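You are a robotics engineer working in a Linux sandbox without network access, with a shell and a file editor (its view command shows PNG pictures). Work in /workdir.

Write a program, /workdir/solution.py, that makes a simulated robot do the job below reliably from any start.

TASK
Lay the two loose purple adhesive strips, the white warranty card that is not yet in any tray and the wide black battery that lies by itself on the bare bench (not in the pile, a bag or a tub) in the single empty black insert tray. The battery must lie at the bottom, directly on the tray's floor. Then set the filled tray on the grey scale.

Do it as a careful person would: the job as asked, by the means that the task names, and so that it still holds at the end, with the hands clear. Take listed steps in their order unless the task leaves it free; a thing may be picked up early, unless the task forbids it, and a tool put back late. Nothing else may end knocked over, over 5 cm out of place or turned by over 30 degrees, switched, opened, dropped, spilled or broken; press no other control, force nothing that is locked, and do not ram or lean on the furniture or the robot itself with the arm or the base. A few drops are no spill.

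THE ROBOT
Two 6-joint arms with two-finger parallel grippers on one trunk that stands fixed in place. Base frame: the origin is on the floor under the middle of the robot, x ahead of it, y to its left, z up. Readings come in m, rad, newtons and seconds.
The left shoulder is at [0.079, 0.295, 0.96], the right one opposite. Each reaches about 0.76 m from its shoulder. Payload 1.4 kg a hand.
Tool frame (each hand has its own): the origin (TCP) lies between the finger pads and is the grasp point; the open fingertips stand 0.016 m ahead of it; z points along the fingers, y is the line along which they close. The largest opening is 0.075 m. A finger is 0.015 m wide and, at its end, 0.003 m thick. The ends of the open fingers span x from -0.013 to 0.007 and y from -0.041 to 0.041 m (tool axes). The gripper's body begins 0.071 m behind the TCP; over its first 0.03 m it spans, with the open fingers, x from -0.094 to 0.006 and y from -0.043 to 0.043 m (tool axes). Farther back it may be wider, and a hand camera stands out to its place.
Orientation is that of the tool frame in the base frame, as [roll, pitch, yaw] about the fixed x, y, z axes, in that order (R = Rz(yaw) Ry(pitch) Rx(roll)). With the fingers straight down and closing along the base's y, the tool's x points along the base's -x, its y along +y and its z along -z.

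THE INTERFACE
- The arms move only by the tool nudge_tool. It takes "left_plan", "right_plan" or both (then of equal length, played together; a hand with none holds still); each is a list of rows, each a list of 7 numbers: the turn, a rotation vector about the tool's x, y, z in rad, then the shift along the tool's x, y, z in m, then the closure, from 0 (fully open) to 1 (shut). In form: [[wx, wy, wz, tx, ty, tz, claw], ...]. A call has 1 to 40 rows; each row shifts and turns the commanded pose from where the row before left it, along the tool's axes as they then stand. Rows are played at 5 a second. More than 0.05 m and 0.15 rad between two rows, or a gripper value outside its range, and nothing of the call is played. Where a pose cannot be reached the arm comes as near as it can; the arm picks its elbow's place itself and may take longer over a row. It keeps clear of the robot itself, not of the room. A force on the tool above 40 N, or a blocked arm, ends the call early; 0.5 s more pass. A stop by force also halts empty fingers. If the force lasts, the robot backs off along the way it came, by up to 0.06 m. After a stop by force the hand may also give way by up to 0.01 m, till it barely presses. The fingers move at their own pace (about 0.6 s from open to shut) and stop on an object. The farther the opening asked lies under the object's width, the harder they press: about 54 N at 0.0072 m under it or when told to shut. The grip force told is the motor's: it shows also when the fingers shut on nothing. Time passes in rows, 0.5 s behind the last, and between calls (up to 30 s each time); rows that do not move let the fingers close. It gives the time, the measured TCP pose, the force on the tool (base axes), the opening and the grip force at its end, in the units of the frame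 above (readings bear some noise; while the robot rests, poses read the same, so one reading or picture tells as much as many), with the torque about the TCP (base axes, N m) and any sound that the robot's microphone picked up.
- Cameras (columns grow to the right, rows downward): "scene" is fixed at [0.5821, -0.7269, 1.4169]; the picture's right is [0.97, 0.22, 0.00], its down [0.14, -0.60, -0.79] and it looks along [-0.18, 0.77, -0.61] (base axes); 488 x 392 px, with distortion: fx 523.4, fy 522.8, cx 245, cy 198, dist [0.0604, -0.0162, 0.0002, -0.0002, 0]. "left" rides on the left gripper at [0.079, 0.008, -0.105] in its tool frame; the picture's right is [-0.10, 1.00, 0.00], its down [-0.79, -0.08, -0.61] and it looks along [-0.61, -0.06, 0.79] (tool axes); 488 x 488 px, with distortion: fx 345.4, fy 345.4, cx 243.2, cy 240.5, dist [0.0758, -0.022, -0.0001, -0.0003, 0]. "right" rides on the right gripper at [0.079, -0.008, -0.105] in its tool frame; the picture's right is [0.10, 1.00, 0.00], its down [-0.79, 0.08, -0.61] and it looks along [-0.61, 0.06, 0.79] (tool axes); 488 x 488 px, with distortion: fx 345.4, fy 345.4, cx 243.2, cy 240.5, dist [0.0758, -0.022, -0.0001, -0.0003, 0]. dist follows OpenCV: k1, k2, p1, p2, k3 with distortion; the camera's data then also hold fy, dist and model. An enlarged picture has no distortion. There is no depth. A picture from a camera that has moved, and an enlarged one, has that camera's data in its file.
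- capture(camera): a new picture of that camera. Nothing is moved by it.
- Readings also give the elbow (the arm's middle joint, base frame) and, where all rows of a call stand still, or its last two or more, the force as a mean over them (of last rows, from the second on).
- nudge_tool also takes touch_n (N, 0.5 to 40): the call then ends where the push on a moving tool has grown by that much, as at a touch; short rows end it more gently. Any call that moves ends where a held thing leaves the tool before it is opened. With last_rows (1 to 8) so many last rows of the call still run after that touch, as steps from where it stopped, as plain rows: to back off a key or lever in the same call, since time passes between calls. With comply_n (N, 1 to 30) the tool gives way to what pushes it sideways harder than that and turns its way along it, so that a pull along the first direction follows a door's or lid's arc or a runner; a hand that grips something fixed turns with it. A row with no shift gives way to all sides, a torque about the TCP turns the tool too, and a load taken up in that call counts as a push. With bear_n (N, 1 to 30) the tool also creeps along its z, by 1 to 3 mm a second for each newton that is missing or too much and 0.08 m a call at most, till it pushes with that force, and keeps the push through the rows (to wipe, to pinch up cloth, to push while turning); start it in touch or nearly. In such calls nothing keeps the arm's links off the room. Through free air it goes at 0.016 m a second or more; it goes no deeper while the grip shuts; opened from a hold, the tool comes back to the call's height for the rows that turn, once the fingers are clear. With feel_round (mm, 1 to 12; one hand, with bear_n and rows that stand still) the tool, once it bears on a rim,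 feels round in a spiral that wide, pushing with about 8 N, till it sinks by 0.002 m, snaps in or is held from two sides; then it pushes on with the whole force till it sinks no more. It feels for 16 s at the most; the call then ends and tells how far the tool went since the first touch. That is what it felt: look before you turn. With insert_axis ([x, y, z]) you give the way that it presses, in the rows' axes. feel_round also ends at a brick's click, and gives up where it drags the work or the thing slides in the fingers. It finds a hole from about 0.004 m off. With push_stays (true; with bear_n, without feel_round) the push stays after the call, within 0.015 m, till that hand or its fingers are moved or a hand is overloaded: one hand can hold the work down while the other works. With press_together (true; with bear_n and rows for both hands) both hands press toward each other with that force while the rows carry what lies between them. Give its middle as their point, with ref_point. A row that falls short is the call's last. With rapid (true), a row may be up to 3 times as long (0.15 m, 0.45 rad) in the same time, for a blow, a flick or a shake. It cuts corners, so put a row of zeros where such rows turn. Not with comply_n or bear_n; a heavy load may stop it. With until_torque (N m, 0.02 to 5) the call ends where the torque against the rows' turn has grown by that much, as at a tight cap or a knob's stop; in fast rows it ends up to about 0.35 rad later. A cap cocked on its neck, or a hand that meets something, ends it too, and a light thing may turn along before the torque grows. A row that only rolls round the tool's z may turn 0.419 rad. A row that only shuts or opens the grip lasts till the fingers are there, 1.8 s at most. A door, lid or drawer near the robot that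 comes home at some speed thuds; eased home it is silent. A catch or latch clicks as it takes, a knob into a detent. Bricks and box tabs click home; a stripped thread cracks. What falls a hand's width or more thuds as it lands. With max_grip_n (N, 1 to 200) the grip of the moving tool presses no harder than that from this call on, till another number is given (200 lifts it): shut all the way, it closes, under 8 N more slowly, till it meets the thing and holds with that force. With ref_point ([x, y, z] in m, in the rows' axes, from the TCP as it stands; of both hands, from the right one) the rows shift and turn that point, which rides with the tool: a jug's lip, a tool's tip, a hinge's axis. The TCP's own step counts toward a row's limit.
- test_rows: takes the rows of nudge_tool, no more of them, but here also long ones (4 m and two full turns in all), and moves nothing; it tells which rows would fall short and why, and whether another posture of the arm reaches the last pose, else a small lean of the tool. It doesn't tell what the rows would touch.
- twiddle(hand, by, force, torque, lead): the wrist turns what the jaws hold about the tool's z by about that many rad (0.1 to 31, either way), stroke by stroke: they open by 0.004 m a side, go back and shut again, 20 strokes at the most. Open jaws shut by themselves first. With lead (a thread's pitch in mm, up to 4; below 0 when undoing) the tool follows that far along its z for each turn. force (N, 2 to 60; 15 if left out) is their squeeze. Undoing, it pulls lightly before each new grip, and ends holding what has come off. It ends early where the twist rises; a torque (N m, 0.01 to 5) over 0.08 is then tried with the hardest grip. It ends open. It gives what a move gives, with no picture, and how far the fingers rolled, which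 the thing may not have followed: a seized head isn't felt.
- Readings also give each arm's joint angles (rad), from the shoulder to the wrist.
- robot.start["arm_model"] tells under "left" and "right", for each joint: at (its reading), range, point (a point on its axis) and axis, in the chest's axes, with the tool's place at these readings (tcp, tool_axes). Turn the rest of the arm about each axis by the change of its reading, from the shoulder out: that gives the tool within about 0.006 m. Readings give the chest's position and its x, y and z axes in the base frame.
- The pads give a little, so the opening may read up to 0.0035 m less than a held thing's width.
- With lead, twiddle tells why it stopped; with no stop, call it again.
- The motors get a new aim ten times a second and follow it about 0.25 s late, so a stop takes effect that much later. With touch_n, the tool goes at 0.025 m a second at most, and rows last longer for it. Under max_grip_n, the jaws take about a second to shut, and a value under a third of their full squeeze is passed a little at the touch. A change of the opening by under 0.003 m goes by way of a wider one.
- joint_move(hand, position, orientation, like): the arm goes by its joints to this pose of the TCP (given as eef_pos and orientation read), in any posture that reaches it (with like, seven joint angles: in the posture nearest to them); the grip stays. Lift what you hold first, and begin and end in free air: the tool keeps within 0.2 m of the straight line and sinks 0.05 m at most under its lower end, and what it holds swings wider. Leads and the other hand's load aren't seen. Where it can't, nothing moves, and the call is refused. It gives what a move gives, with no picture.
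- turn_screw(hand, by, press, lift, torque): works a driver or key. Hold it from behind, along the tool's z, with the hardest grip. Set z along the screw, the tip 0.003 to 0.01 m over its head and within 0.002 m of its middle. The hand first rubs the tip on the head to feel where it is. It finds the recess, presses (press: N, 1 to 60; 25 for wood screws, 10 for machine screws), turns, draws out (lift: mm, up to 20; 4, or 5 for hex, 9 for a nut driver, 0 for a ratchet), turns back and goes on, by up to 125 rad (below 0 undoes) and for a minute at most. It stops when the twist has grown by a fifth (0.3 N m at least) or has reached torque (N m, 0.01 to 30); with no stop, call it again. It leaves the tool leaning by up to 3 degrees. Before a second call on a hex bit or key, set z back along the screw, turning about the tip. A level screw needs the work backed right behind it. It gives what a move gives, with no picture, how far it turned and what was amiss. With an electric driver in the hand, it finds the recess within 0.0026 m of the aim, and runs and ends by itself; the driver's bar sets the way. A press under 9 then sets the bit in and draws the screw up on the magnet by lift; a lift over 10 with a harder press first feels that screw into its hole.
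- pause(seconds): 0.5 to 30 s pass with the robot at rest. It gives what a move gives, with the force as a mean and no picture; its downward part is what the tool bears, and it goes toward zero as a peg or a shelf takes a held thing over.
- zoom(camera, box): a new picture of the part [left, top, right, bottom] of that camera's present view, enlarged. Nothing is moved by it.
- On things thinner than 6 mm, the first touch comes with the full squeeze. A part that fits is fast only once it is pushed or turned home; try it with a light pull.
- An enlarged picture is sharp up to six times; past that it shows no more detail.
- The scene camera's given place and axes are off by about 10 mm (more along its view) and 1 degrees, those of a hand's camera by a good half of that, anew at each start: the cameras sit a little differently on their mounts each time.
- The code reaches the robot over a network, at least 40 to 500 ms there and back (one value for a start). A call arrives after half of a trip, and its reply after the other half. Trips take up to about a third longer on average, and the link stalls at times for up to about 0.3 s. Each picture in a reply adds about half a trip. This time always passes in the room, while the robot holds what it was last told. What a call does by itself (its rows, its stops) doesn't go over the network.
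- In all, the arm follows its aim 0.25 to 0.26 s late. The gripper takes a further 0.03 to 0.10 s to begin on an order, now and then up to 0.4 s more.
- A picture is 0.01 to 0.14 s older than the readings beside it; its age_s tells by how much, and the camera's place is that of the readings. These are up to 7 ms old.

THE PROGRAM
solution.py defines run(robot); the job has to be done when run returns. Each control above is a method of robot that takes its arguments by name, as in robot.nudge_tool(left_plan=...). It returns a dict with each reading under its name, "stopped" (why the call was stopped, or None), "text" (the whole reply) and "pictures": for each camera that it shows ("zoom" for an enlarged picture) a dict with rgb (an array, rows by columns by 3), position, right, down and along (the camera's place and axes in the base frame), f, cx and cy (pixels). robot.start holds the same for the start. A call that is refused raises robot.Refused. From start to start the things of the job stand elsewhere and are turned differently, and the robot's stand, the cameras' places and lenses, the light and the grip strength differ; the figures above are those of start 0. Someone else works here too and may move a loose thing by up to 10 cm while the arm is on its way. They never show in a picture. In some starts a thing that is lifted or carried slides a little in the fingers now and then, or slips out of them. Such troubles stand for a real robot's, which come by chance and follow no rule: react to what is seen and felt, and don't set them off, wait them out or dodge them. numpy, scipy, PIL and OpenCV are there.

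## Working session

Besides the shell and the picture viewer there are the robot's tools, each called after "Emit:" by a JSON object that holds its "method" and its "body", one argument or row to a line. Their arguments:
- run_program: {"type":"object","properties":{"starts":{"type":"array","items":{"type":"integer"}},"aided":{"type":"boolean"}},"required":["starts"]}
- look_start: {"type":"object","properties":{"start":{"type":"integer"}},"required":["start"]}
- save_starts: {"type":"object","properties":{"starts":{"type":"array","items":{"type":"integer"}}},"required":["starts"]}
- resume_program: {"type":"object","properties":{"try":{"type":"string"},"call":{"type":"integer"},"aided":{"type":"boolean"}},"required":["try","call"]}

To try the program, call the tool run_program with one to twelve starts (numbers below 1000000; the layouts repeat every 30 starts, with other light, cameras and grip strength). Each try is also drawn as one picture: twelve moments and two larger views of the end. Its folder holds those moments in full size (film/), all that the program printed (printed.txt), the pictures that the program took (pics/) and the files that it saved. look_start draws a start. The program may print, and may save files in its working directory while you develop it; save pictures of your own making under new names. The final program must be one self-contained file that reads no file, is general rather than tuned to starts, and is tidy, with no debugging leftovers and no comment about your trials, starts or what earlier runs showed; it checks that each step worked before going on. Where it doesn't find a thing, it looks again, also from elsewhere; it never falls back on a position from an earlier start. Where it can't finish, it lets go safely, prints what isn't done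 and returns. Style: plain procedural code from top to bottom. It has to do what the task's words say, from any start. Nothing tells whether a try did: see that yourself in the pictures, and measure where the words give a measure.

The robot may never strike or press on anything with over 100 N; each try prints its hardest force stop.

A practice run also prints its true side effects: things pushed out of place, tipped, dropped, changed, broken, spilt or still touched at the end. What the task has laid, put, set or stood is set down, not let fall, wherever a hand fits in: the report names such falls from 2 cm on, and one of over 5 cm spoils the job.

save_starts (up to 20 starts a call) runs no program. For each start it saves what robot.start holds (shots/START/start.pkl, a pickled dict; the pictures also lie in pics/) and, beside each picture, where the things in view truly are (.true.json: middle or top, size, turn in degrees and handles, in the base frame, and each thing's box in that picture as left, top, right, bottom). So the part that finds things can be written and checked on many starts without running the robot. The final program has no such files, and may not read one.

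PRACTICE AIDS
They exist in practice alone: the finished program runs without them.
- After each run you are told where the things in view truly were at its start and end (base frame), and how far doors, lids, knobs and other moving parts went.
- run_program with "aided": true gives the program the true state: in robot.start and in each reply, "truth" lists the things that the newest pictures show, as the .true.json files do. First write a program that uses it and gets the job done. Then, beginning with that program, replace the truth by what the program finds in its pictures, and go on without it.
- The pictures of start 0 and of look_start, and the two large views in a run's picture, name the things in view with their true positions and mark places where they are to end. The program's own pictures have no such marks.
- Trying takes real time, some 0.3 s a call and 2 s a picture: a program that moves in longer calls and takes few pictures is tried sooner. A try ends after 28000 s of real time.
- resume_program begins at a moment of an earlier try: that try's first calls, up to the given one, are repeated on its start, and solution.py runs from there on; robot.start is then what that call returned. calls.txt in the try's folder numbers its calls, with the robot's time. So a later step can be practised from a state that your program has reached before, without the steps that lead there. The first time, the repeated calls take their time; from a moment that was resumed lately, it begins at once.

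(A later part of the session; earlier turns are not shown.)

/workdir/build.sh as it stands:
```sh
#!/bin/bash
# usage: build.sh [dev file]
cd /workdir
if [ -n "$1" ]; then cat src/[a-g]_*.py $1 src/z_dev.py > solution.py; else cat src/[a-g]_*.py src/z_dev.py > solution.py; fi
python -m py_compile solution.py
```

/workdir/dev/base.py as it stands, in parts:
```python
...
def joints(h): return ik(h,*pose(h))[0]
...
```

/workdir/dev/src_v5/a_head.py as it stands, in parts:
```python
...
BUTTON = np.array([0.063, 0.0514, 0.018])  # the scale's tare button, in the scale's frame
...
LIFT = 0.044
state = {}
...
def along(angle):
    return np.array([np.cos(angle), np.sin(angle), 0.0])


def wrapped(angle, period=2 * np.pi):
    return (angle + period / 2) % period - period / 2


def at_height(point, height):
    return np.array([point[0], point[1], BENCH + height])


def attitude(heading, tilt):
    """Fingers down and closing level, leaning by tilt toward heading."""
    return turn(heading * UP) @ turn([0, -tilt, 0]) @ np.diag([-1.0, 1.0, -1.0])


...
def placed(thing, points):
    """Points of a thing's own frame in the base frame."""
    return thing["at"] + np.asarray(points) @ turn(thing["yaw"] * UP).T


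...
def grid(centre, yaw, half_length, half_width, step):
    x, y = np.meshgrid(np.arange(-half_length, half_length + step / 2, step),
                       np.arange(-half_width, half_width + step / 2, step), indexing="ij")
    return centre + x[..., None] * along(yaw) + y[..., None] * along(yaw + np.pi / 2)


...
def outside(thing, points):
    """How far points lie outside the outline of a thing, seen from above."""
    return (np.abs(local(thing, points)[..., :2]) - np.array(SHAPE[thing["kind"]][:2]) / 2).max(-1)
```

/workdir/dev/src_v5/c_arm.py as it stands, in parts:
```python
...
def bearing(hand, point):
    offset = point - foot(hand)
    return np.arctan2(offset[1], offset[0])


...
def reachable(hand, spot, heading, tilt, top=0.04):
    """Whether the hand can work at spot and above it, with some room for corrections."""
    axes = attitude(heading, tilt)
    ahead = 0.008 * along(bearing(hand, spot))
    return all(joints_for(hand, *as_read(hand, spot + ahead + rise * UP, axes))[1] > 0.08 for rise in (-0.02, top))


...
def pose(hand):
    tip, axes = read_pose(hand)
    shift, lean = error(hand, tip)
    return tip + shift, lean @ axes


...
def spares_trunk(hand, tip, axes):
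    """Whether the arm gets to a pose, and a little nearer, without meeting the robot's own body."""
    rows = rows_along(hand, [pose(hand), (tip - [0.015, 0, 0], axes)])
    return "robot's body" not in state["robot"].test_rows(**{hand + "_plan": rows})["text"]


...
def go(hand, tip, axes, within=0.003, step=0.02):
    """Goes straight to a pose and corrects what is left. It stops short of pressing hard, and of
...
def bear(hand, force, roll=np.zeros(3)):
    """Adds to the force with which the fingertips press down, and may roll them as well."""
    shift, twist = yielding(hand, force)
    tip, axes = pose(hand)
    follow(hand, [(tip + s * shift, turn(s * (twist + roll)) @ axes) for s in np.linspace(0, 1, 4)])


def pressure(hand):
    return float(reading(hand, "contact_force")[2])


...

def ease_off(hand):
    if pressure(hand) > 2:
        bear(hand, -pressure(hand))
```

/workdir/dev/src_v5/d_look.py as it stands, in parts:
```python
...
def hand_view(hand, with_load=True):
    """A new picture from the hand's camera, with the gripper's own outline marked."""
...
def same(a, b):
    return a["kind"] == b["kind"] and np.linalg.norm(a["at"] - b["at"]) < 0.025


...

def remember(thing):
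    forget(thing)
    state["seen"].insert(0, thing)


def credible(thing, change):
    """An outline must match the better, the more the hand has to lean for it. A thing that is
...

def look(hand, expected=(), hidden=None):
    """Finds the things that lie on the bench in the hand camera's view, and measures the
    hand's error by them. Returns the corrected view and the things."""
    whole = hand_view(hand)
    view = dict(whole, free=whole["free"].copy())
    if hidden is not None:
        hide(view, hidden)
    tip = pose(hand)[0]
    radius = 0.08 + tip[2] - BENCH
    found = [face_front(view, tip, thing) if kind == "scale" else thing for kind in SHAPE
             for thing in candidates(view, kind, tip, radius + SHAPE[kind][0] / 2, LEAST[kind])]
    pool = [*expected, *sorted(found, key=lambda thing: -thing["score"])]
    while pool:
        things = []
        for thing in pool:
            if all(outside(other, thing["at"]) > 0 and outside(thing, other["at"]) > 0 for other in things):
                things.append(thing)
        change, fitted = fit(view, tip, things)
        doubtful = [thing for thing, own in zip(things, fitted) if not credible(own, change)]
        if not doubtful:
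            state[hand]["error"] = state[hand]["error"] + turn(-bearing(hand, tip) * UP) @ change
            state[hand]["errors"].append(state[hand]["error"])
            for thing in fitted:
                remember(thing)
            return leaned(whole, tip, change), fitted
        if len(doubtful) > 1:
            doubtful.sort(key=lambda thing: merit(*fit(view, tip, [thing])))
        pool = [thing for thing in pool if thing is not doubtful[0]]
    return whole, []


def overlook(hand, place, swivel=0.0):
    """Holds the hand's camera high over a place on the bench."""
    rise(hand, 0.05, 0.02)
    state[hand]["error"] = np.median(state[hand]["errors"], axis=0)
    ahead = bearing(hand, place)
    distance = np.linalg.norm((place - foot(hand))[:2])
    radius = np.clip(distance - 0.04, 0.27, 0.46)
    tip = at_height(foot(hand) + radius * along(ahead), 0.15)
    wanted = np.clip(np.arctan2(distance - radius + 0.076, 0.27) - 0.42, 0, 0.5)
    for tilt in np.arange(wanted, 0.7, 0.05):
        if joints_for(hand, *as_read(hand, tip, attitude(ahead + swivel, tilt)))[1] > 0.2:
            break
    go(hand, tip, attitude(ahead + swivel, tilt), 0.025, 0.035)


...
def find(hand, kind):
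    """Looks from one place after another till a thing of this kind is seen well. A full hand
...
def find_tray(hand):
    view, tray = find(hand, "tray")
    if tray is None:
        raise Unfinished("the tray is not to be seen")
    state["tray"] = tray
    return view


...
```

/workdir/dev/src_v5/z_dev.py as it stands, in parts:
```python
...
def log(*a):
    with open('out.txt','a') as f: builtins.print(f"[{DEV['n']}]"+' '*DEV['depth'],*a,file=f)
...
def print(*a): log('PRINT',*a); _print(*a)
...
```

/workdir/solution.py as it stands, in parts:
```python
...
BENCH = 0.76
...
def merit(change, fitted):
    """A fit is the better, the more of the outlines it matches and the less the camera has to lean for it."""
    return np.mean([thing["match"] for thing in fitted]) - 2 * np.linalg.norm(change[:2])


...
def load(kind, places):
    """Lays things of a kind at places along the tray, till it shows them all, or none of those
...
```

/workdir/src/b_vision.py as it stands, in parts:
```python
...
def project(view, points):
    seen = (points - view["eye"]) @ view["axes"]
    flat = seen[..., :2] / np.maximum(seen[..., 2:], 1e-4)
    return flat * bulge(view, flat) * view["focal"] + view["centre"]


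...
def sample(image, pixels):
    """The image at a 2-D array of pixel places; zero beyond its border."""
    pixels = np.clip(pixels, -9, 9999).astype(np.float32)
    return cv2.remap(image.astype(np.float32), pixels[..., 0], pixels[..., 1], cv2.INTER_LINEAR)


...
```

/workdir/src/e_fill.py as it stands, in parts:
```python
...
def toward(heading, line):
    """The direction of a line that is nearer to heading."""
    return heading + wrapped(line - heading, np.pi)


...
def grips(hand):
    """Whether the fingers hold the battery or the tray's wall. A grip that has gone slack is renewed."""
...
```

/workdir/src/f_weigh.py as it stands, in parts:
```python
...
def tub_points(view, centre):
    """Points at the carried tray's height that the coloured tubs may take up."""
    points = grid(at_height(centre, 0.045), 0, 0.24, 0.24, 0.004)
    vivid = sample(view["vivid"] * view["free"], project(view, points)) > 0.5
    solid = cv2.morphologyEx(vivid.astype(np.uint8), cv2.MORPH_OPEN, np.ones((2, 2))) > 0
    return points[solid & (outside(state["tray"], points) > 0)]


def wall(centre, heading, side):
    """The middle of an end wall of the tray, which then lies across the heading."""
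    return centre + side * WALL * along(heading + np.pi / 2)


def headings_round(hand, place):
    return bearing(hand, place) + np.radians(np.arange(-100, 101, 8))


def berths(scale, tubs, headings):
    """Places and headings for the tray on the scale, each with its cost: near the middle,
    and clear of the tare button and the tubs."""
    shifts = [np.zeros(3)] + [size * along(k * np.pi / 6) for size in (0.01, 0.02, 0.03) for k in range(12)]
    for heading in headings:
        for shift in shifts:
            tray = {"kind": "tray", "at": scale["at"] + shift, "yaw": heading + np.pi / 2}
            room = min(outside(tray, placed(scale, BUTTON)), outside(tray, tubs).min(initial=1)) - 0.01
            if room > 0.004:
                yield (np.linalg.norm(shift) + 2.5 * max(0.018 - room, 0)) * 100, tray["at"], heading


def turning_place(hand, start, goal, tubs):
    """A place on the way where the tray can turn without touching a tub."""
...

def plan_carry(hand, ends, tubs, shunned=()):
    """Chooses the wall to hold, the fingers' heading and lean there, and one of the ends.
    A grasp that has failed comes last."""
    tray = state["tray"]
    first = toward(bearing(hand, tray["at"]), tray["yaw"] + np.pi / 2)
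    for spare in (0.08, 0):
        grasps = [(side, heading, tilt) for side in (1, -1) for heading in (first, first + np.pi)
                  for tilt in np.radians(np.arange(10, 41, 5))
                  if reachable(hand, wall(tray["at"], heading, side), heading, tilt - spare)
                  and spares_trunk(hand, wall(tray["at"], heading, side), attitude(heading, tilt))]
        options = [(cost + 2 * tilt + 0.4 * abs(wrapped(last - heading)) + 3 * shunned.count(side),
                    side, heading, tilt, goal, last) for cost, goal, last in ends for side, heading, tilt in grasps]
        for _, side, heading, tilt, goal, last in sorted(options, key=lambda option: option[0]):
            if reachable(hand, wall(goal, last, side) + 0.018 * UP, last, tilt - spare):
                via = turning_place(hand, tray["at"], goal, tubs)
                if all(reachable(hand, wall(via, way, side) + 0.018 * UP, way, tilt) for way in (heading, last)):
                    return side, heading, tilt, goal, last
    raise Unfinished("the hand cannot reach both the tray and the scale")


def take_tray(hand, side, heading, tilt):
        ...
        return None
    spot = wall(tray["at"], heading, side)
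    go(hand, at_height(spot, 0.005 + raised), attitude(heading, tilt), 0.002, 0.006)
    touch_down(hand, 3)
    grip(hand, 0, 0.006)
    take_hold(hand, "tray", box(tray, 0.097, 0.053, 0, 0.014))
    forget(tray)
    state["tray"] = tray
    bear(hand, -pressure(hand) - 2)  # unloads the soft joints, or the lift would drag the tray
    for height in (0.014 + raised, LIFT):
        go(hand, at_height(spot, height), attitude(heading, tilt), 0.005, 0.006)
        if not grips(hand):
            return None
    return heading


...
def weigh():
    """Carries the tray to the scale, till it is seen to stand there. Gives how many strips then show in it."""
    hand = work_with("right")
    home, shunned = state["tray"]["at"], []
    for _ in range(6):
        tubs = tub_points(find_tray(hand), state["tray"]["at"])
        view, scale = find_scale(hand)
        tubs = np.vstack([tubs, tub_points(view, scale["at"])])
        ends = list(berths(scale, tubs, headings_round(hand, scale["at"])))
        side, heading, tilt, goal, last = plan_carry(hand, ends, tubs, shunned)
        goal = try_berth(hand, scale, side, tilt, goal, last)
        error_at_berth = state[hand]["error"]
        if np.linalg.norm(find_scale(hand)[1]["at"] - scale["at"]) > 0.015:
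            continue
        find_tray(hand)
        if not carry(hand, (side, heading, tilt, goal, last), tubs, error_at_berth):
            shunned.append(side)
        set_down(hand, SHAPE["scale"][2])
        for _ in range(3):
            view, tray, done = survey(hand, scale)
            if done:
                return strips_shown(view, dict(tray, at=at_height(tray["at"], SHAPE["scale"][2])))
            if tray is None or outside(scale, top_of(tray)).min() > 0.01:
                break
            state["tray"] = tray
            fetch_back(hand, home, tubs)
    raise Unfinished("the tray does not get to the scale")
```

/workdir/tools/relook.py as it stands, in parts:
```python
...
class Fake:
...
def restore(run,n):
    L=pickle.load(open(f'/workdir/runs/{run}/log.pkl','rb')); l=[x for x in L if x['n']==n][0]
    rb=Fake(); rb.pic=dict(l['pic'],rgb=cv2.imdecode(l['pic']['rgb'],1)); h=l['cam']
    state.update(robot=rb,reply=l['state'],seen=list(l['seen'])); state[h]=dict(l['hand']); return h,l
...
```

View /workdir/view/m.png

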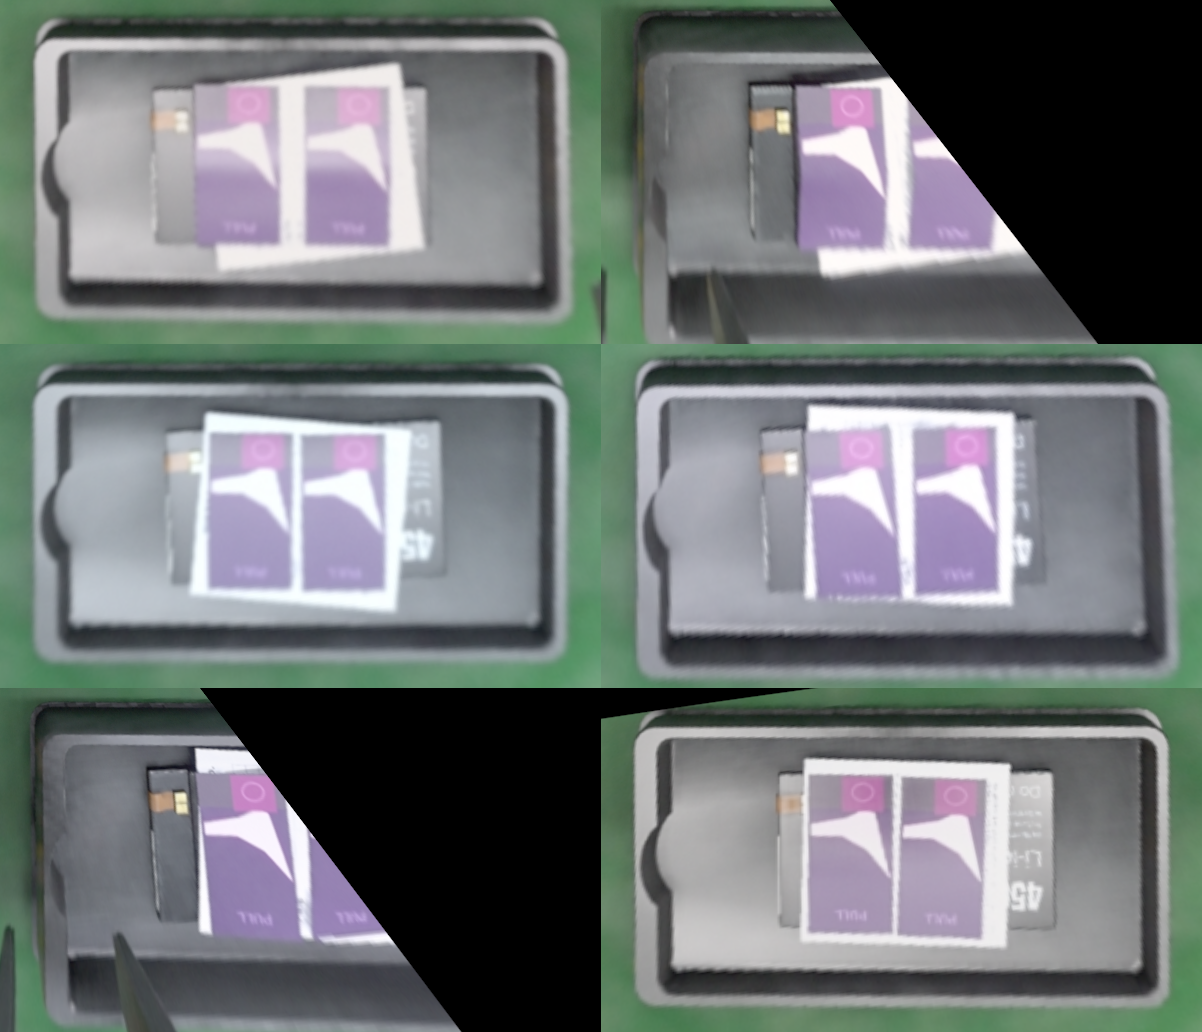

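```bash
cd /workdir && cat > tools/notch.py <<'E'
import sys,glob,re
exec(open('/workdir/tools/relook.py').read().split("if __name__")[0])
def bend(view,tray,end):
    points = grid(placed(tray, [end * 0.083, 0, 0.008]), tray["yaw"], 0.01, 0.028, 0.001)
    pixels=project(view, points)
    light = np.log(sample(view["rgb"][..., 1], pixels) + 10)
    return np.abs(light[:, 23:34].mean(1) - light[:, np.r_[:8, -8:0]].mean(1)).mean(), sample(view['free'],pixels).mean()
res=[]
for f in sorted(glob.glob('/workdir/runs/0[345][1792]_start*/out.txt')):
    run=f.split('/')[-2]; t=open(f).read()
    if not (run[:3] in ('039','041','047','052')): continue
    for n,x,y,yaw in re.findall(r'> find \(right tray\)\n(?:[^\n]*< look[^\n]*\n)+\[(\d+)\]\s*< find\s+= \(view <tray (\S+),(\S+) y(-?\d+)',t):
        h,l=restore(run,int(n))
        tr=[q for q in l['truth'] if q['name']=='insert tray' and 'centre' in q and q['centre'][1]<0.4]
        if not tr: continue
        view,things=look(h); tray=[q for q in things if q['kind']=='tray']
        if not tray: continue
        tray=tray[0]
        e=1 if np.cos(tray['yaw']-np.radians(tr[0]['yaw']))>0 else -1
        a,b=bend(view,tray,e),bend(view,tray,-e); res.append((a[0]/b[0],run,n,a,b))
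res.sort(key=lambda r:r[0]); print(len(res))
for r in res[:12]+res[-2:]: print('%.2f'%r[0],r[1],r[2],np.round(r[3],2),np.round(r[4],2))
E
python tools/notch.py; python - <<'E'
exec(open('/workdir/tools/relook.py').read().split("if __name__")[0])
h,l=restore('052_start71',200)
_fit=fit
def fit(v,p,th):
    r=_fit(v,p,th); print([(t['kind'],t['at'][:2].round(3),round(t['match'],2),round(t['shown'],2)) for t in r[1]],np.degrees(r[0][:2]),r[0][2]*1000); return r
sc=[t for t in state['seen'] if t['kind']=='scale'][0]
print(state[h]['error'],pose(h)[0])
look(h,[sc]); print('solo'); h,l=restore('052_start71',200); fit(hand_view(h),pose(h)[0],[sc])
E
```

```text
164
0.64 039_start38 281 [0.61 1.  ] [0.95 0.42]
0.66 039_start38 292 [0.63 1.  ] [0.95 0.42]
1.57 041_start47 198 [0.34 1.  ] [0.22 0.82]
3.29 039_start40 170 [0.55 1.  ] [0.17 1.  ]
3.46 047_start53 159 [0.49 1.  ] [0.14 1.  ]
3.54 052_start60 184 [0.43 1.  ] [0.12 0.95]
3.59 039_start32 254 [0.62 1.  ] [0.17 1.  ]
3.69 039_start40 162 [0.55 1.  ] [0.15 1.  ]
3.75 041_start45 179 [0.43 1.  ] [0.11 1.  ]
3.75 041_start45 181 [0.49 1.  ] [0.13 1.  ]
3.82 047_start59 225 [0.33 1.  ] [0.09 1.  ]
3.83 052_start69 171 [0.45 1.  ] [0.12 1.  ]
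34.22 039_start38 167 [0.48 1.  ] [0.01 1.  ]
47.43 041_start38 173 [0.51 1.  ] [0.01 1.  ]
[ 0.013 -0.005  0.003] [ 0.601 -0.268  0.863]
[('scale', array([ 0.657, -0.326]), np.float64(1.0), np.float64(0.42))] [-0.172  0.853] -0.7224749230987594
[('scale', array([ 0.663, -0.325]), np.float64(0.7), np.float64(0.43)), ('tray', array([ 0.862, -0.108]), np.float64(0.94), np.float64(0.67))] [ 6.228 -7.557] -21.55375126301066
[('scale', array([ 0.663, -0.324]), np.float64(0.67), np.float64(0.43)), ('tray', array([ 0.863, -0.107]), np.float64(0.96), np.float64(0.67))] [ 6.215 -7.454] -20.5780476600605
[('tray', array([ 0.862, -0.108]), np.float64(0.96), np.float64(0.67))] [ 6.497 -7.855] -23.75879006589475
solo
[('scale', array([ 0.657, -0.327]), np.float64(1.0), np.float64(0.42))] [-0.475  0.706] -1.4442006648159864
```

```bash
cd /workdir && cat tools/regress.py; nproc; python - <<'E'
import glob,re,numpy as np
d=[]
for f in sorted(glob.glob('runs/0[345][1792]_start*/out.txt')):
    if f[5:8] not in('039','041','047','052'): continue
    last={}
    for m in re.finditer(r'\[(\d+)\]\s*< look \((\w+)[^=]*= \(view \((.*?)\)\) lean=\[\s*(\S+)\s+(\S+?)\s*\] sag=(\S+)',open(f).read()):
        n,h,th,a,b,s=m.groups()
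        if th: d.append((np.hypot(float(a),float(b)),float(s),f[5:16],n,th[:90]))
d.sort(reverse=True); print(len(d))
for x in d[:8]: print(x)
d.sort(key=lambda x:-abs(x[1]))
for x in d[:8]: print(x)
E
```

```text
import sys,glob,os; sys.path.insert(0,'/workdir/tools')
os.environ['OMP_NUM_THREADS']='1'
from relook import *
from multiprocessing import Pool
cv2.setNumThreads(1)
NAME={'insert tray':'tray','check scale':'scale','wide battery':'battery','warranty card':'card','adhesive strip':'strip'}
LEAST.update(eval(sys.argv[1]))
def one(run):
    out=[]
    L=pickle.load(open(f'/workdir/runs/{run}/log.pkl','rb'))
    for l in L:
        h=l['cam']
        if h=='scene' or l['hand'].get('mount') is None or not l['truth'] or 'error' not in l['hand']: continue
        rb=Fake(); rb.pic=dict(l['pic'],rgb=cv2.imdecode(l['pic']['rgb'],1))
        state.update(robot=rb,reply=l['state'],seen=list(l['seen']),tray=l['tray']); state[h]=dict(l['hand']); state[h]['errors']=[]
        hh=pose(h)[0][2]-BENCH
        if hh<0.1 or state[h]['holding']=='tray': continue
        v,things=look(h)
        for t in things:
            d=min([np.linalg.norm(np.array(u['centre'][:2])-t['at'][:2]) for u in l['truth'] if NAME.get(u['name'])==t['kind'] and 'centre' in u]+[9])
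            out.append((run,l['n'],t['kind'],t['at'][:2].round(3).tolist(),round(t['score'],2),round(t['match'],2),round(t['shown'],2),round(d,3)))
    return out
runs=[os.path.basename(r) for p in sys.argv[2:] for r in sorted(glob.glob('/workdir/runs/'+p)) if os.path.exists(r+'/log.pkl')]
with Pool(2) as p: res=sum(p.map(one,runs,1),[])
pickle.dump(res,open('/tmp/regress.pkl','wb'))
for k in SHAPE:
    good=np.array([r[4] for r in res if r[2]==k and r[7]<0.03]); bad=[r for r in res if r[2]==k and r[7]>=0.03]
    print(k,'true',len(good),'score pct',np.percentile(good,[0,1,3,10,50]),'false',len(bad))
    for r in sorted(bad,key=lambda r:-r[4])[:14]: print('    ',r)
2
2074
(np.float64(10.885311203635842), -20.8, '052_start71', '200', '<tray 0.862,-0.108 y140 s0.68 m0.96 v0.7>')
(np.float64(9.297311439335568), -1.7, '039_start32', '86', '<strip 0.515,0.137 y31 s0.97 m0.95 v0.5> <strip 0.551,0.104 y45 s0.91 m1.00 v0.3> <card 0.')
(np.float64(9.277930803794561), -22.6, '039_start32', '73', '<card 0.389,0.148 y1 s0.76 m0.92 v0.8>')
(np.float64(8.095677859203638), -19.5, '041_start47', '229', '<tray 0.350,0.108 y135 s1.07 m0.96 v0.5>')
(np.float64(8.095060222135473), -17.8, '041_start47', '223', '<tray 0.351,0.108 y135 s1.07 m1.00 v0.5>')
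(np.float64(7.826237921249264), 1.5, '039_start32', '257', '<tray 0.330,0.115 y135 s1.04 m0.93 v0.4>')
(np.float64(7.550496672405068), -1.7, '039_start40', '170', '<tray 0.371,0.085 y132 s1.04 m0.86 v0.9>')
(np.float64(7.496665925596525), -1.6, '039_start40', '162', '<tray 0.373,0.083 y132 s1.04 m0.93 v0.9>')
(np.float64(9.277930803794561), -22.6, '039_start32', '73', '<card 0.389,0.148 y1 s0.76 m0.92 v0.8>')
(np.float64(10.885311203635842), -20.8, '052_start71', '200', '<tray 0.862,-0.108 y140 s0.68 m0.96 v0.7>')
(np.float64(8.095677859203638), -19.5, '041_start47', '229', '<tray 0.350,0.108 y135 s1.07 m0.96 v0.5>')
(np.float64(8.095060222135473), -17.8, '041_start47', '223', '<tray 0.351,0.108 y135 s1.07 m1.00 v0.5>')
(np.float64(6.161980201201558), -15.2, '052_start60', '215', '<tray 0.345,0.100 y131 s1.01 m0.95 v0.4>')
(np.float64(6.438167441127949), -15.0, '052_start60', '218', '<tray 0.346,0.099 y131 s1.01 m1.00 v0.5>')
(np.float64(4.494441010848846), -14.6, '052_start67', '214', '<tray 0.324,0.130 y139 s1.02 m0.93 v0.6>')
(np.float64(4.220189569201838), -14.3, '052_start67', '212', '<tray 0.324,0.131 y140 s1.02 m0.95 v0.6>')
```

```bash
cd /workdir && cp solution.py /tmp/old_solution.py && python - <<'E'
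def sub(path, old, new):
    t=open(path).read(); assert t.count(old)==1,(path,old,t.count(old)); open(path,'w').write(t.replace(old,new))
sub('src/d_look.py','''        doubtful = [thing for thing, own in zip(things, fitted) if not credible(own, change)]
        if not doubtful:
''','''        if all(credible(thing, change) for thing in fitted):
''')
sub('src/d_look.py','''        if len(doubtful) > 1:
            doubtful.sort(key=lambda thing: merit(*fit(view, tip, [thing])))
        pool = [thing for thing in pool if thing is not doubtful[0]]
''','''        if len(things) > 1:
            things.sort(key=lambda thing: standing(view, tip, thing))
        pool = [thing for thing in pool if thing is not things[0]]
''')
sub('src/d_look.py','''def look(hand, expected=(), hidden=None):
''','''def standing(view, pivot, thing):
    """How well a sighting holds up by itself."""
    change, fitted = fit(view, pivot, [thing])
    return credible(fitted[0], change), merit(change, fitted)


def look(hand, expected=(), hidden=None):
''')
E
./build.sh && cat > tools/compare_look.py <<'E'
import sys,glob,os; sys.path.insert(0,'/workdir/tools')
os.environ['OMP_NUM_THREADS']='1'
from relook import *
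from multiprocessing import Pool
cv2.setNumThreads(1)
NAME={'insert tray':'tray','check scale':'scale','wide battery':'battery','warranty card':'card','adhesive strip':'strip'}
new_look=look
src=open('/tmp/old_solution.py').read(); a=src.index('def look(hand'); exec(src[a:src.index('def overlook')]); old_look=look
_cand=candidates; cache={}
def candidates(view,kind,*a):
    if kind not in cache: cache[kind]=_cand(view,kind,*a)
    return cache[kind]
_fit=fit; fits={}
def fit(view,pivot,things):
    k=tuple((t['kind'],*t['at'].round(5),round(t['yaw'],4)) for t in things)
    if k not in fits: fits[k]=_fit(view,pivot,things)
    return fits[k]
def one(run):
    out=[]; n=0
    L=pickle.load(open(f'/workdir/runs/{run}/log.pkl','rb'))
    for l in L:
        h=l['cam']
        if h=='scene' or l['hand'].get('mount') is None or not l['truth'] or 'error' not in l['hand'] or l['hand']['holding']=='tray': continue
        r=[]; cache.clear(); fits.clear()
        for f in (old_look,new_look):
            rb=Fake(); rb.pic=dict(l['pic'],rgb=cv2.imdecode(l['pic']['rgb'],1))
            state.update(robot=rb,reply=l['state'],seen=list(l['seen']),tray=l['tray']); state[h]=dict(l['hand']); state[h]['errors']=[]
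            hh=pose(h)[0][2]-BENCH
            v,things=f(h,l['seen'][:1] if hh<0.11 else [])
            r.append(([(t['kind'],int(1000*min([np.linalg.norm(np.array(u['centre'][:2])-t['at'][:2]) for u in l['truth'] if NAME.get(u['name'])==t['kind'] and 'centre' in u]+[9])),float(round(t['match'],2))) for t in things],np.degrees(state[h]['error'][:2]).round(1).tolist()))
        n+=1
        if r[0]!=r[1]: out.append(f"{run} {l['n']} h{hh*1000:.0f} OLD {r[0]} NEW {r[1]}")
    return n,out
runs=[os.path.basename(r) for p in sys.argv[1:] for r in sorted(glob.glob('/workdir/runs/'+p)) if os.path.exists(r+'/log.pkl')]
with Pool(2) as p: res=p.map(one,runs,1)
print(sum(r[0] for r in res))
for r in res:
    for x in r[1]: print(x)
E
time python tools/compare_look.py "052_*" "047_*" "041_*" "039_*"
```

```text
Still running in the background as job /tmp/bash_jobs.1000/bcae17b94dd0 (pid 12005).
```

```bash
cd /workdir && python - <<'E'
def sub(path, old, new):
    t=open(path).read(); assert t.count(old)==1,(path,old,t.count(old)); open(path,'w').write(t.replace(old,new))
sub('src/c_arm.py','''def ease_off(hand):
''','''def lift_off(hand):
    """Raises what the hand holds by unloading the joints. A straight move would begin with the
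    wrist, which has the least friction, and scrape it along the bench."""
    height = pose(hand)[0][2]
    for _ in range(12):
        bear(hand, -max(pressure(hand), 0) - 2.5)
        if pose(hand)[0][2] > height + 0.006:
            return


def ease_off(hand):
''')
sub('src/f_weigh.py','''    bear(hand, -pressure(hand) - 2)  # unloads the soft joints, or the lift would drag the tray
    for height in (0.014 + raised, LIFT):
        go(hand, at_height(spot, height), attitude(heading, tilt), 0.005, 0.006)
        if not grips(hand):
            return None
    return heading
''','''    lift_off(hand)
    if grips(hand):
        go(hand, at_height(spot, LIFT), attitude(heading, tilt), 0.005, 0.006)
    return heading if grips(hand) else None
''')
sub('src/f_weigh.py','max(0.018 - room, 0)','max(0.028 - room, 0)')
sub('src/f_weigh.py','''def headings_round(hand, place):
''','''def notch_side(view, tray):
    """The way to that end wall of the tray which is not straight but has a thumb notch, or zero if none shows."""
    for end in (1, -1):
        pixels = project(view, grid(placed(tray, [end * 0.083, 0, 0.008]), tray["yaw"], 0.01, 0.028, 0.001))
        light = np.log(sample(view["rgb"][..., 1], pixels) + 10)
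        middle, sides = light[:, 23:34].mean(1), light[:, np.r_[:8, -8:0]].mean(1)
        if np.abs(middle - sides).mean() > 0.25 and sample(view["free"], pixels).mean() > 0.9:
            return end * along(tray["yaw"])
    return np.zeros(3)


def headings_round(hand, place):
''')
sub('src/f_weigh.py','''def plan_carry(hand, ends, tubs, shunned=()):
    """Chooses the wall to hold, the fingers' heading and lean there, and one of the ends.
    A grasp that has failed comes last."""
    tray = state["tray"]
    first = toward(bearing(hand, tray["at"]), tray["yaw"] + np.pi / 2)
    for spare in (0.08, 0):
        grasps = [(side, heading, tilt) for side in (1, -1) for heading in (first, first + np.pi)
                  for tilt in np.radians(np.arange(10, 41, 5))
                  if reachable(hand, wall(tray["at"], heading, side), heading, tilt - spare)
                  and spares_trunk(hand, wall(tray["at"], heading, side), attitude(heading, tilt))]
        options = [(cost + 2 * tilt + 0.4 * abs(wrapped(last - heading)) + 3 * shunned.count(side),
                    side, heading, tilt, goal, last) for cost, goal, last in ends for side, heading, tilt in grasps]
''','''def plan_carry(hand, ends, tubs, shunned=()):
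    """Chooses the wall to hold, the fingers' heading and lean there, and one of the ends.
    Walls that lie in the shunned directions come last."""
    tray = state["tray"]
    first = toward(bearing(hand, tray["at"]), tray["yaw"] + np.pi / 2)
    for spare in (0.08, 0):
        grasps = [(3 * sum(side * along(heading + np.pi / 2) @ way > 0 for way in shunned), side, heading, tilt)
                  for side in (1, -1) for heading in (first, first + np.pi) for tilt in np.radians(np.arange(10, 41, 5))
                  if reachable(hand, wall(tray["at"], heading, side), heading, tilt - spare)
                  and spares_trunk(hand, wall(tray["at"], heading, side), attitude(heading, tilt))]
        options = [(cost + dislike + 2 * tilt + 0.4 * abs(wrapped(last - heading)), side, heading, tilt, goal, last)
                   for cost, goal, last in ends for dislike, side, heading, tilt in grasps]
''')
sub('src/f_weigh.py','''    home, shunned = state["tray"]["at"], []
    for _ in range(6):
        tubs = tub_points(find_tray(hand), state["tray"]["at"])
''','''    home, failed = state["tray"]["at"], []
    for _ in range(6):
        view = find_tray(hand)
        tubs = tub_points(view, state["tray"]["at"])
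        shunned = failed + 2 * [notch_side(view, state["tray"])]
''')
sub('src/f_weigh.py','''            shunned.append(side)
''','''            failed.append(side * along(heading + np.pi / 2))
''')
sub('src/d_look.py','''    remember(thing)
    near = [other for other in look(hand, [thing])[1] if same(thing, other)]
''','''    remember(thing)
    before = state[hand]["error"]
    near = [other for other in look(hand, [thing])[1] if same(thing, other)]
    if not near:
        state[hand]["error"] = before
''')
E
cat tools/cover.py; cat tools/cover2.py | head -40
```

```text
import sys,glob,json; sys.path.insert(0,'/workdir/tools')
import relook; from relook import *
class R: start={}
begin(R())
relook.spares_trunk=lambda *a:True
offs={'near':(-0.036,0.035),'mid':(0,0),'far':(0.035,-0.036),'left':(0,0.071)}
import collections
trays=collections.Counter()
for f in glob.glob('/workdir/shots/*/pics/*scene.true.json')+glob.glob('/workdir/shots/*/*scene.true.json'):
    d=json.load(open(f)); d=d if isinstance(d,list) else d.get('things',d)
    for t in d:
        if t['name']=='insert tray' and t['centre'][1]<0.4: trays[tuple(np.round(t['centre'][:2],2))]+=1
print(trays)
for (tx,ty) in trays:
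    o=np.array([tx-0.361,ty-0.078,0]); tray=dict(kind='tray',at=np.array([tx,ty,BENCH]),yaw=-np.pi/4)
    print('tray',tx,ty)
    for dy in np.arange(0.1,-0.101,-0.025):
        line=''
        for dx in np.arange(-0.1,0.101,0.025):
            if np.hypot(dx,dy)>0.105: line+='      '; continue
            c=''
            for dyaw in (-0.4,0,0.4):
                b=dict(kind='battery',at=np.array([0.481+dx,-0.057+dy,BENCH])+o,yaw=-np.pi/4+dyaw)
                c+='L' if tilt_for('left',b,tray) is not None else 'R' if tilt_for('right',b,tray) is not None else '-'
            line+=f' {c}  '
        print(line)
import sys,glob,json,re; sys.path.insert(0,'/workdir/tools')
import relook; from relook import *
from multiprocessing import Pool
class R: start={}
begin(R())
relook.spares_trunk=lambda *a:True
def one(a):
    x,y,yaw=a
    state['tray']=dict(kind='tray',at=np.array([0.396,0.042,BENCH]),yaw=-np.pi/4)
    scale=dict(kind='scale',at=np.array([x,y,BENCH]),yaw=yaw); tubs=np.zeros((0,3))
    try:
        ends=list(berths(scale,tubs,headings_round('right',scale['at'])))
        p=plan_carry('right',ends,tubs); return str(int(round(np.linalg.norm(p[3]-scale['at'])*100)))
    except Unfinished: return '-'
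seen=[]
for f in sorted(glob.glob('/workdir/shots/*/pics/*scene.true.json')+glob.glob('/workdir/shots/*/*scene.true.json')):
    d=json.load(open(f)); d=d if isinstance(d,list) else d.get('things',d)
    tr=[t['centre'][:2] for t in d if t['name']=='insert tray' and t['centre'][1]<0.4]; sc=[t['centre'][:2] for t in d if t['name']=='check scale']
    seen.append((int(re.search(r'shots/(\d+)',f).group(1)),tr,sc))
print([(s[0],s[1][0][0],s[2][0] if s[2] else None) for s in sorted(seen) if s[0]<30])
xs=np.arange(0.66,0.83,0.02)
print('      ',xs.round(2))
with Pool(2) as p:
    for y in (-0.15,-0.3,-0.42):
        r=p.map(one,[(x,y,yaw) for x in xs for yaw in (0,1.6,2.5,4)])
        print(y,' '.join(''.join(r[i:i+4]) for i in range(0,len(r),4)),flush=True)
```

```bash
cd /workdir && tail -n +1 /tmp/bash_jobs.1000/bcae17b94dd0/stdout | tr -d "'" | sed 's/, /,/g' | cut -c1-230 | head -70; tail -4 /tmp/bash_jobs.1000/bcae17b94dd0/stderr
```

```text
2268
052_start71 200 h103 OLD ([(tray,492,0.96)],[6.8,-8.5]) NEW ([(scale,7,1.0)],[0.3,0.4])
047_start59 10 h149 OLD ([(battery,22,0.95),(tray,16,1.0),(strip,29,0.94)],[-1.8,-1.1]) NEW ([(strip,21,1.0)],[-0.5,0.6])

real	28m8.875s
user	54m43.666s
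sys	0m39.780s
```

```bash
cd /workdir && python - <<'E'
def sub(path, old, new):
    t=open(path).read(); assert t.count(old)==1,(path,old,t.count(old)); open(path,'w').write(t.replace(old,new))
sub('src/d_look.py','''def standing(view, pivot, thing):
    """How well a sighting holds up by itself."""
    change, fitted = fit(view, pivot, [thing])
    return credible(fitted[0], change), merit(change, fitted)
''','''def odd_one(view, pivot, things):
    """Of sightings that do not all agree, the one without which the rest hold up best."""
    def standing(odd):
        change, fitted = fit(view, pivot, [thing for thing in things if thing is not odd])
        return sum(credible(thing, change) for thing in fitted), merit(change, fitted)

    return max(things, key=standing) if len(things) > 1 else things[0]
''')
sub('src/d_look.py','''        if len(things) > 1:
            things.sort(key=lambda thing: standing(view, tip, thing))
        pool = [thing for thing in pool if thing is not things[0]]
''','''        odd = odd_one(view, tip, things)
        pool = [thing for thing in pool if thing is not odd]
''')
E
./build.sh && awk 'length>120{print FILENAME": "FNR}' src/[a-g]*.py; cat > tools/cover3.py <<'E'
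import sys,glob,re; sys.path.insert(0,'/workdir/tools')
import os; os.environ['OMP_NUM_THREADS']='1'
import relook; from relook import *
from multiprocessing import Pool
# replays the planning of logged runs with the present code; the trunk test is taken from what the runs used
def one(f):
    run=f.split('/')[-2]; t=open(f).read()
    m=re.search(r'> find \(right tray\)\n(?:[^\n]*< look[^\n]*\n)+\[(\d+)\]\s*< find[^\n]*\n\[\d+\]\s*> find \(right scale\)\n(?:[^\n]*< look[^\n]*\n)+\[(\d+)\]\s*< find[^\n]*\n(?:[^\n]*turning_place[^\n]*\n)*[^\n]*plan_carry[^=]*= ([^\n]*)',t)
    if not m: return run+' ?'
    h,l=restore(run,int(m[1])); view,th=look(h); tray=[x for x in th if x['kind']=='tray'][0]; state['tray']=tray
    tubs=tub_points(view,tray['at']); shunned=2*[notch_side(view,tray)]
    h,l=restore(run,int(m[2])); view,th=look(h); scale=[x for x in th if x['kind']=='scale'][0]
    tubs=np.vstack([tubs,tub_points(view,scale['at'])])
    relook.spares_trunk=lambda *a:True
    ends=list(berths(scale,tubs,headings_round(h,scale['at'])))
    s,hd,ti,g,la=plan_carry(h,ends,tubs,shunned)
    b={'kind':'tray','at':g,'yaw':la+np.pi/2}
    return f"{run} scale {scale['at'][:2].round(2)} notch {shunned[0][:2].round(1)} old {m[3].split()[0][1:]:>2} t{m[3].split()[2]} new {s:2d} t{ti:.2f} swing {wrapped(la-hd):.2f} shift {np.linalg.norm(g-scale['at'])*1000:.0f} button {outside(b,placed(scale,BUTTON))*1000-10:.0f} tub {outside(b,tubs).min(initial=1)*1000:.0f}"
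fs=[f for f in sorted(glob.glob('/workdir/runs/0[345][1792]_start*/out.txt')) if f.split('/')[-2][:3] in sys.argv[1:]]
with Pool(2) as p:
    for r in p.map(one,fs,1): print(r)
E
python tools/cover3.py 041 047 052
```

```text
041_start30 scale [ 0.58 -0.22] notch [ 0.7 -0.8] old  1 t0.262 new  1 t0.26 swing 0.36 shift 10 button 29 tub 55
041_start36 scale [ 0.55 -0.19] notch [ 0.7 -0.7] old -1 t0.262 new  1 t0.44 swing -1.10 shift 10 button 30 tub 42
041_start38 scale [ 0.62 -0.27] notch [ 0.7 -0.7] old  1 t0.349 new  1 t0.35 swing 1.01 shift 10 button 29 tub 44
041_start41 scale [ 0.66 -0.33] notch [ 0.7 -0.7] old  1 t0.524 new  1 t0.44 swing -0.08 shift 10 button 29 tub 99
041_start42 scale [ 0.59 -0.17] notch [ 0.7 -0.7] old -1 t0.436 new  1 t0.61 swing -0.07 shift 10 button 28 tub 94
041_start43 scale [ 0.64 -0.23] notch [ 0.7 -0.7] old  1 t0.698 new  1 t0.70 swing -0.56 shift 0 button 18 tub 35
041_start44 scale [ 0.69 -0.35] notch [ 0.7 -0.7] old  1 t0.698 new  1 t0.61 swing 0.16 shift 10 button 28 tub 120
041_start45 scale [ 0.6  -0.28] notch [ 0.7 -0.7] old  1 t0.436 new  1 t0.44 swing -0.26 shift 10 button 28 tub 86
041_start46 scale [ 0.67 -0.3 ] notch [ 0.7 -0.7] old  1 t0.524 new  1 t0.52 swing 0.37 shift 10 button 30 tub 114
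041_start47 scale [ 0.62 -0.29] notch [ 0.7 -0.7] old  1 t0.349 new  1 t0.35 swing -0.09 shift 10 button 29 tub 90
041_start48 scale [ 0.66 -0.27] notch [ 0.7 -0.7] old -1 t0.436 new  1 t0.61 swing -0.82 shift 10 button 28 tub 46
041_start49 scale [ 0.64 -0.19] notch [ 0.7 -0.7] old  1 t0.611 new  1 t0.61 swing 0.02 shift 10 button 31 tub 99
047_start50 scale [ 0.62 -0.26] notch [ 0.7 -0.7] old -1 t0.262 new  1 t0.70 swing -1.05 shift 10 button 25 tub 38
047_start51 scale [ 0.66 -0.27] notch [ 0.7 -0.7] old  1 t0.436 new  1 t0.35 swing 0.29 shift 10 button 30 tub 74
047_start52 scale [ 0.65 -0.32] notch [ 0.7 -0.7] old  1 t0.436 new  1 t0.52 swing -0.45 shift 10 button 29 tub 83
047_start53 scale [ 0.61 -0.19] notch [ 0.6 -0.8] old -1 t0.698 new  1 t0.44 swing 0.41 shift 10 button 28 tub 48
047_start54 scale [ 0.59 -0.27] notch [ 0.7 -0.7] old -1 t0.349 new  1 t0.44 swing -0.63 shift 10 button 29 tub 81
047_start55 scale [ 0.65 -0.27] notch [ 0.7 -0.7] old  1 t0.262 new  1 t0.26 swing 0.55 shift 10 button 30 tub 60
047_start56 scale [ 0.65 -0.31] notch [ 0.8 -0.6] old  1 t0.349 new  1 t0.35 swing 0.44 shift 10 button 30 tub 128
047_start57 scale [ 0.73 -0.27] notch [ 0.7 -0.7] old -1 t0.698 new -1 t0.70 swing -1.53 shift 30 button 6 tub 69
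047_start58 scale [ 0.61 -0.22] notch [ 0.7 -0.7] old  1 t0.262 new  1 t0.26 swing 1.05 shift 10 button 28 tub 35
047_start59 scale [ 0.68 -0.24] notch [ 0.7 -0.7] old -1 t0.611 new  1 t0.70 swing -0.41 shift 20 button 20 tub 48
047_start63 scale [ 0.61 -0.25] notch [ 0.7 -0.7] old  1 t0.262 new  1 t0.26 swing 0.51 shift 10 button 29 tub 48
047_start64 scale [ 0.6 -0.2] notch [ 0.7 -0.7] old  1 t0.524 new  1 t0.52 swing 0.56 shift 10 button 30 tub 69
052_start56 scale [ 0.65 -0.31] notch [ 0.8 -0.6] old  1 t0.349 new  1 t0.35 swing 0.31 shift 10 button 28 tub 126
052_start60 scale [ 0.58 -0.22] notch [ 0.6 -0.8] old  1 t0.349 new  1 t0.35 swing 0.37 shift 10 button 28 tub 54
052_start61 scale [ 0.56 -0.22] notch [ 0.7 -0.7] old -1 t0.262 new  1 t0.26 swing -0.72 shift 10 button 28 tub 71
052_start62 scale [ 0.59 -0.25] notch [ 0.7 -0.7] old -1 t0.698 new  1 t0.35 swing 0.21 shift 10 button 29 tub 99
052_start65 scale [ 0.62 -0.26] notch [ 0.7 -0.7] old  1 t0.349 new  1 t0.26 swing 0.07 shift 10 button 30 tub 105
052_start66 scale [ 0.55 -0.19] notch [ 0.7 -0.7] old -1 t0.262 new  1 t0.44 swing -1.09 shift 10 button 30 tub 48
052_start67 scale [ 0.58 -0.17] notch [ 0.8 -0.7] old -1 t0.524 new  1 t0.35 swing 0.01 shift 10 button 30 tub 83
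052_start68 scale [ 0.62 -0.27] notch [ 0.7 -0.7] old  1 t0.349 new  1 t0.35 swing 1.02 shift 10 button 29 tub 72
052_start69 scale [ 0.6  -0.26] notch [ 0.7 -0.8] old -1 t0.349 new  1 t0.44 swing -0.58 shift 10 button 29 tub 77
052_start70 scale [ 0.62 -0.26] notch [ 0.7 -0.7] old  1 t0.436 new  1 t0.44 swing -0.19 shift 10 button 28 tub 42
052_start71 scale [ 0.66 -0.33] notch [ 0.7 -0.7] old  1 t0.524 new  1 t0.44 swing -0.08 shift 10 button 29 tub 117
052_start72 scale [ 0.59 -0.17] notch [ 0.7 -0.7] old -1 t0.436 new  1 t0.61 swing -0.07 shift 10 button 28 tub 103
```

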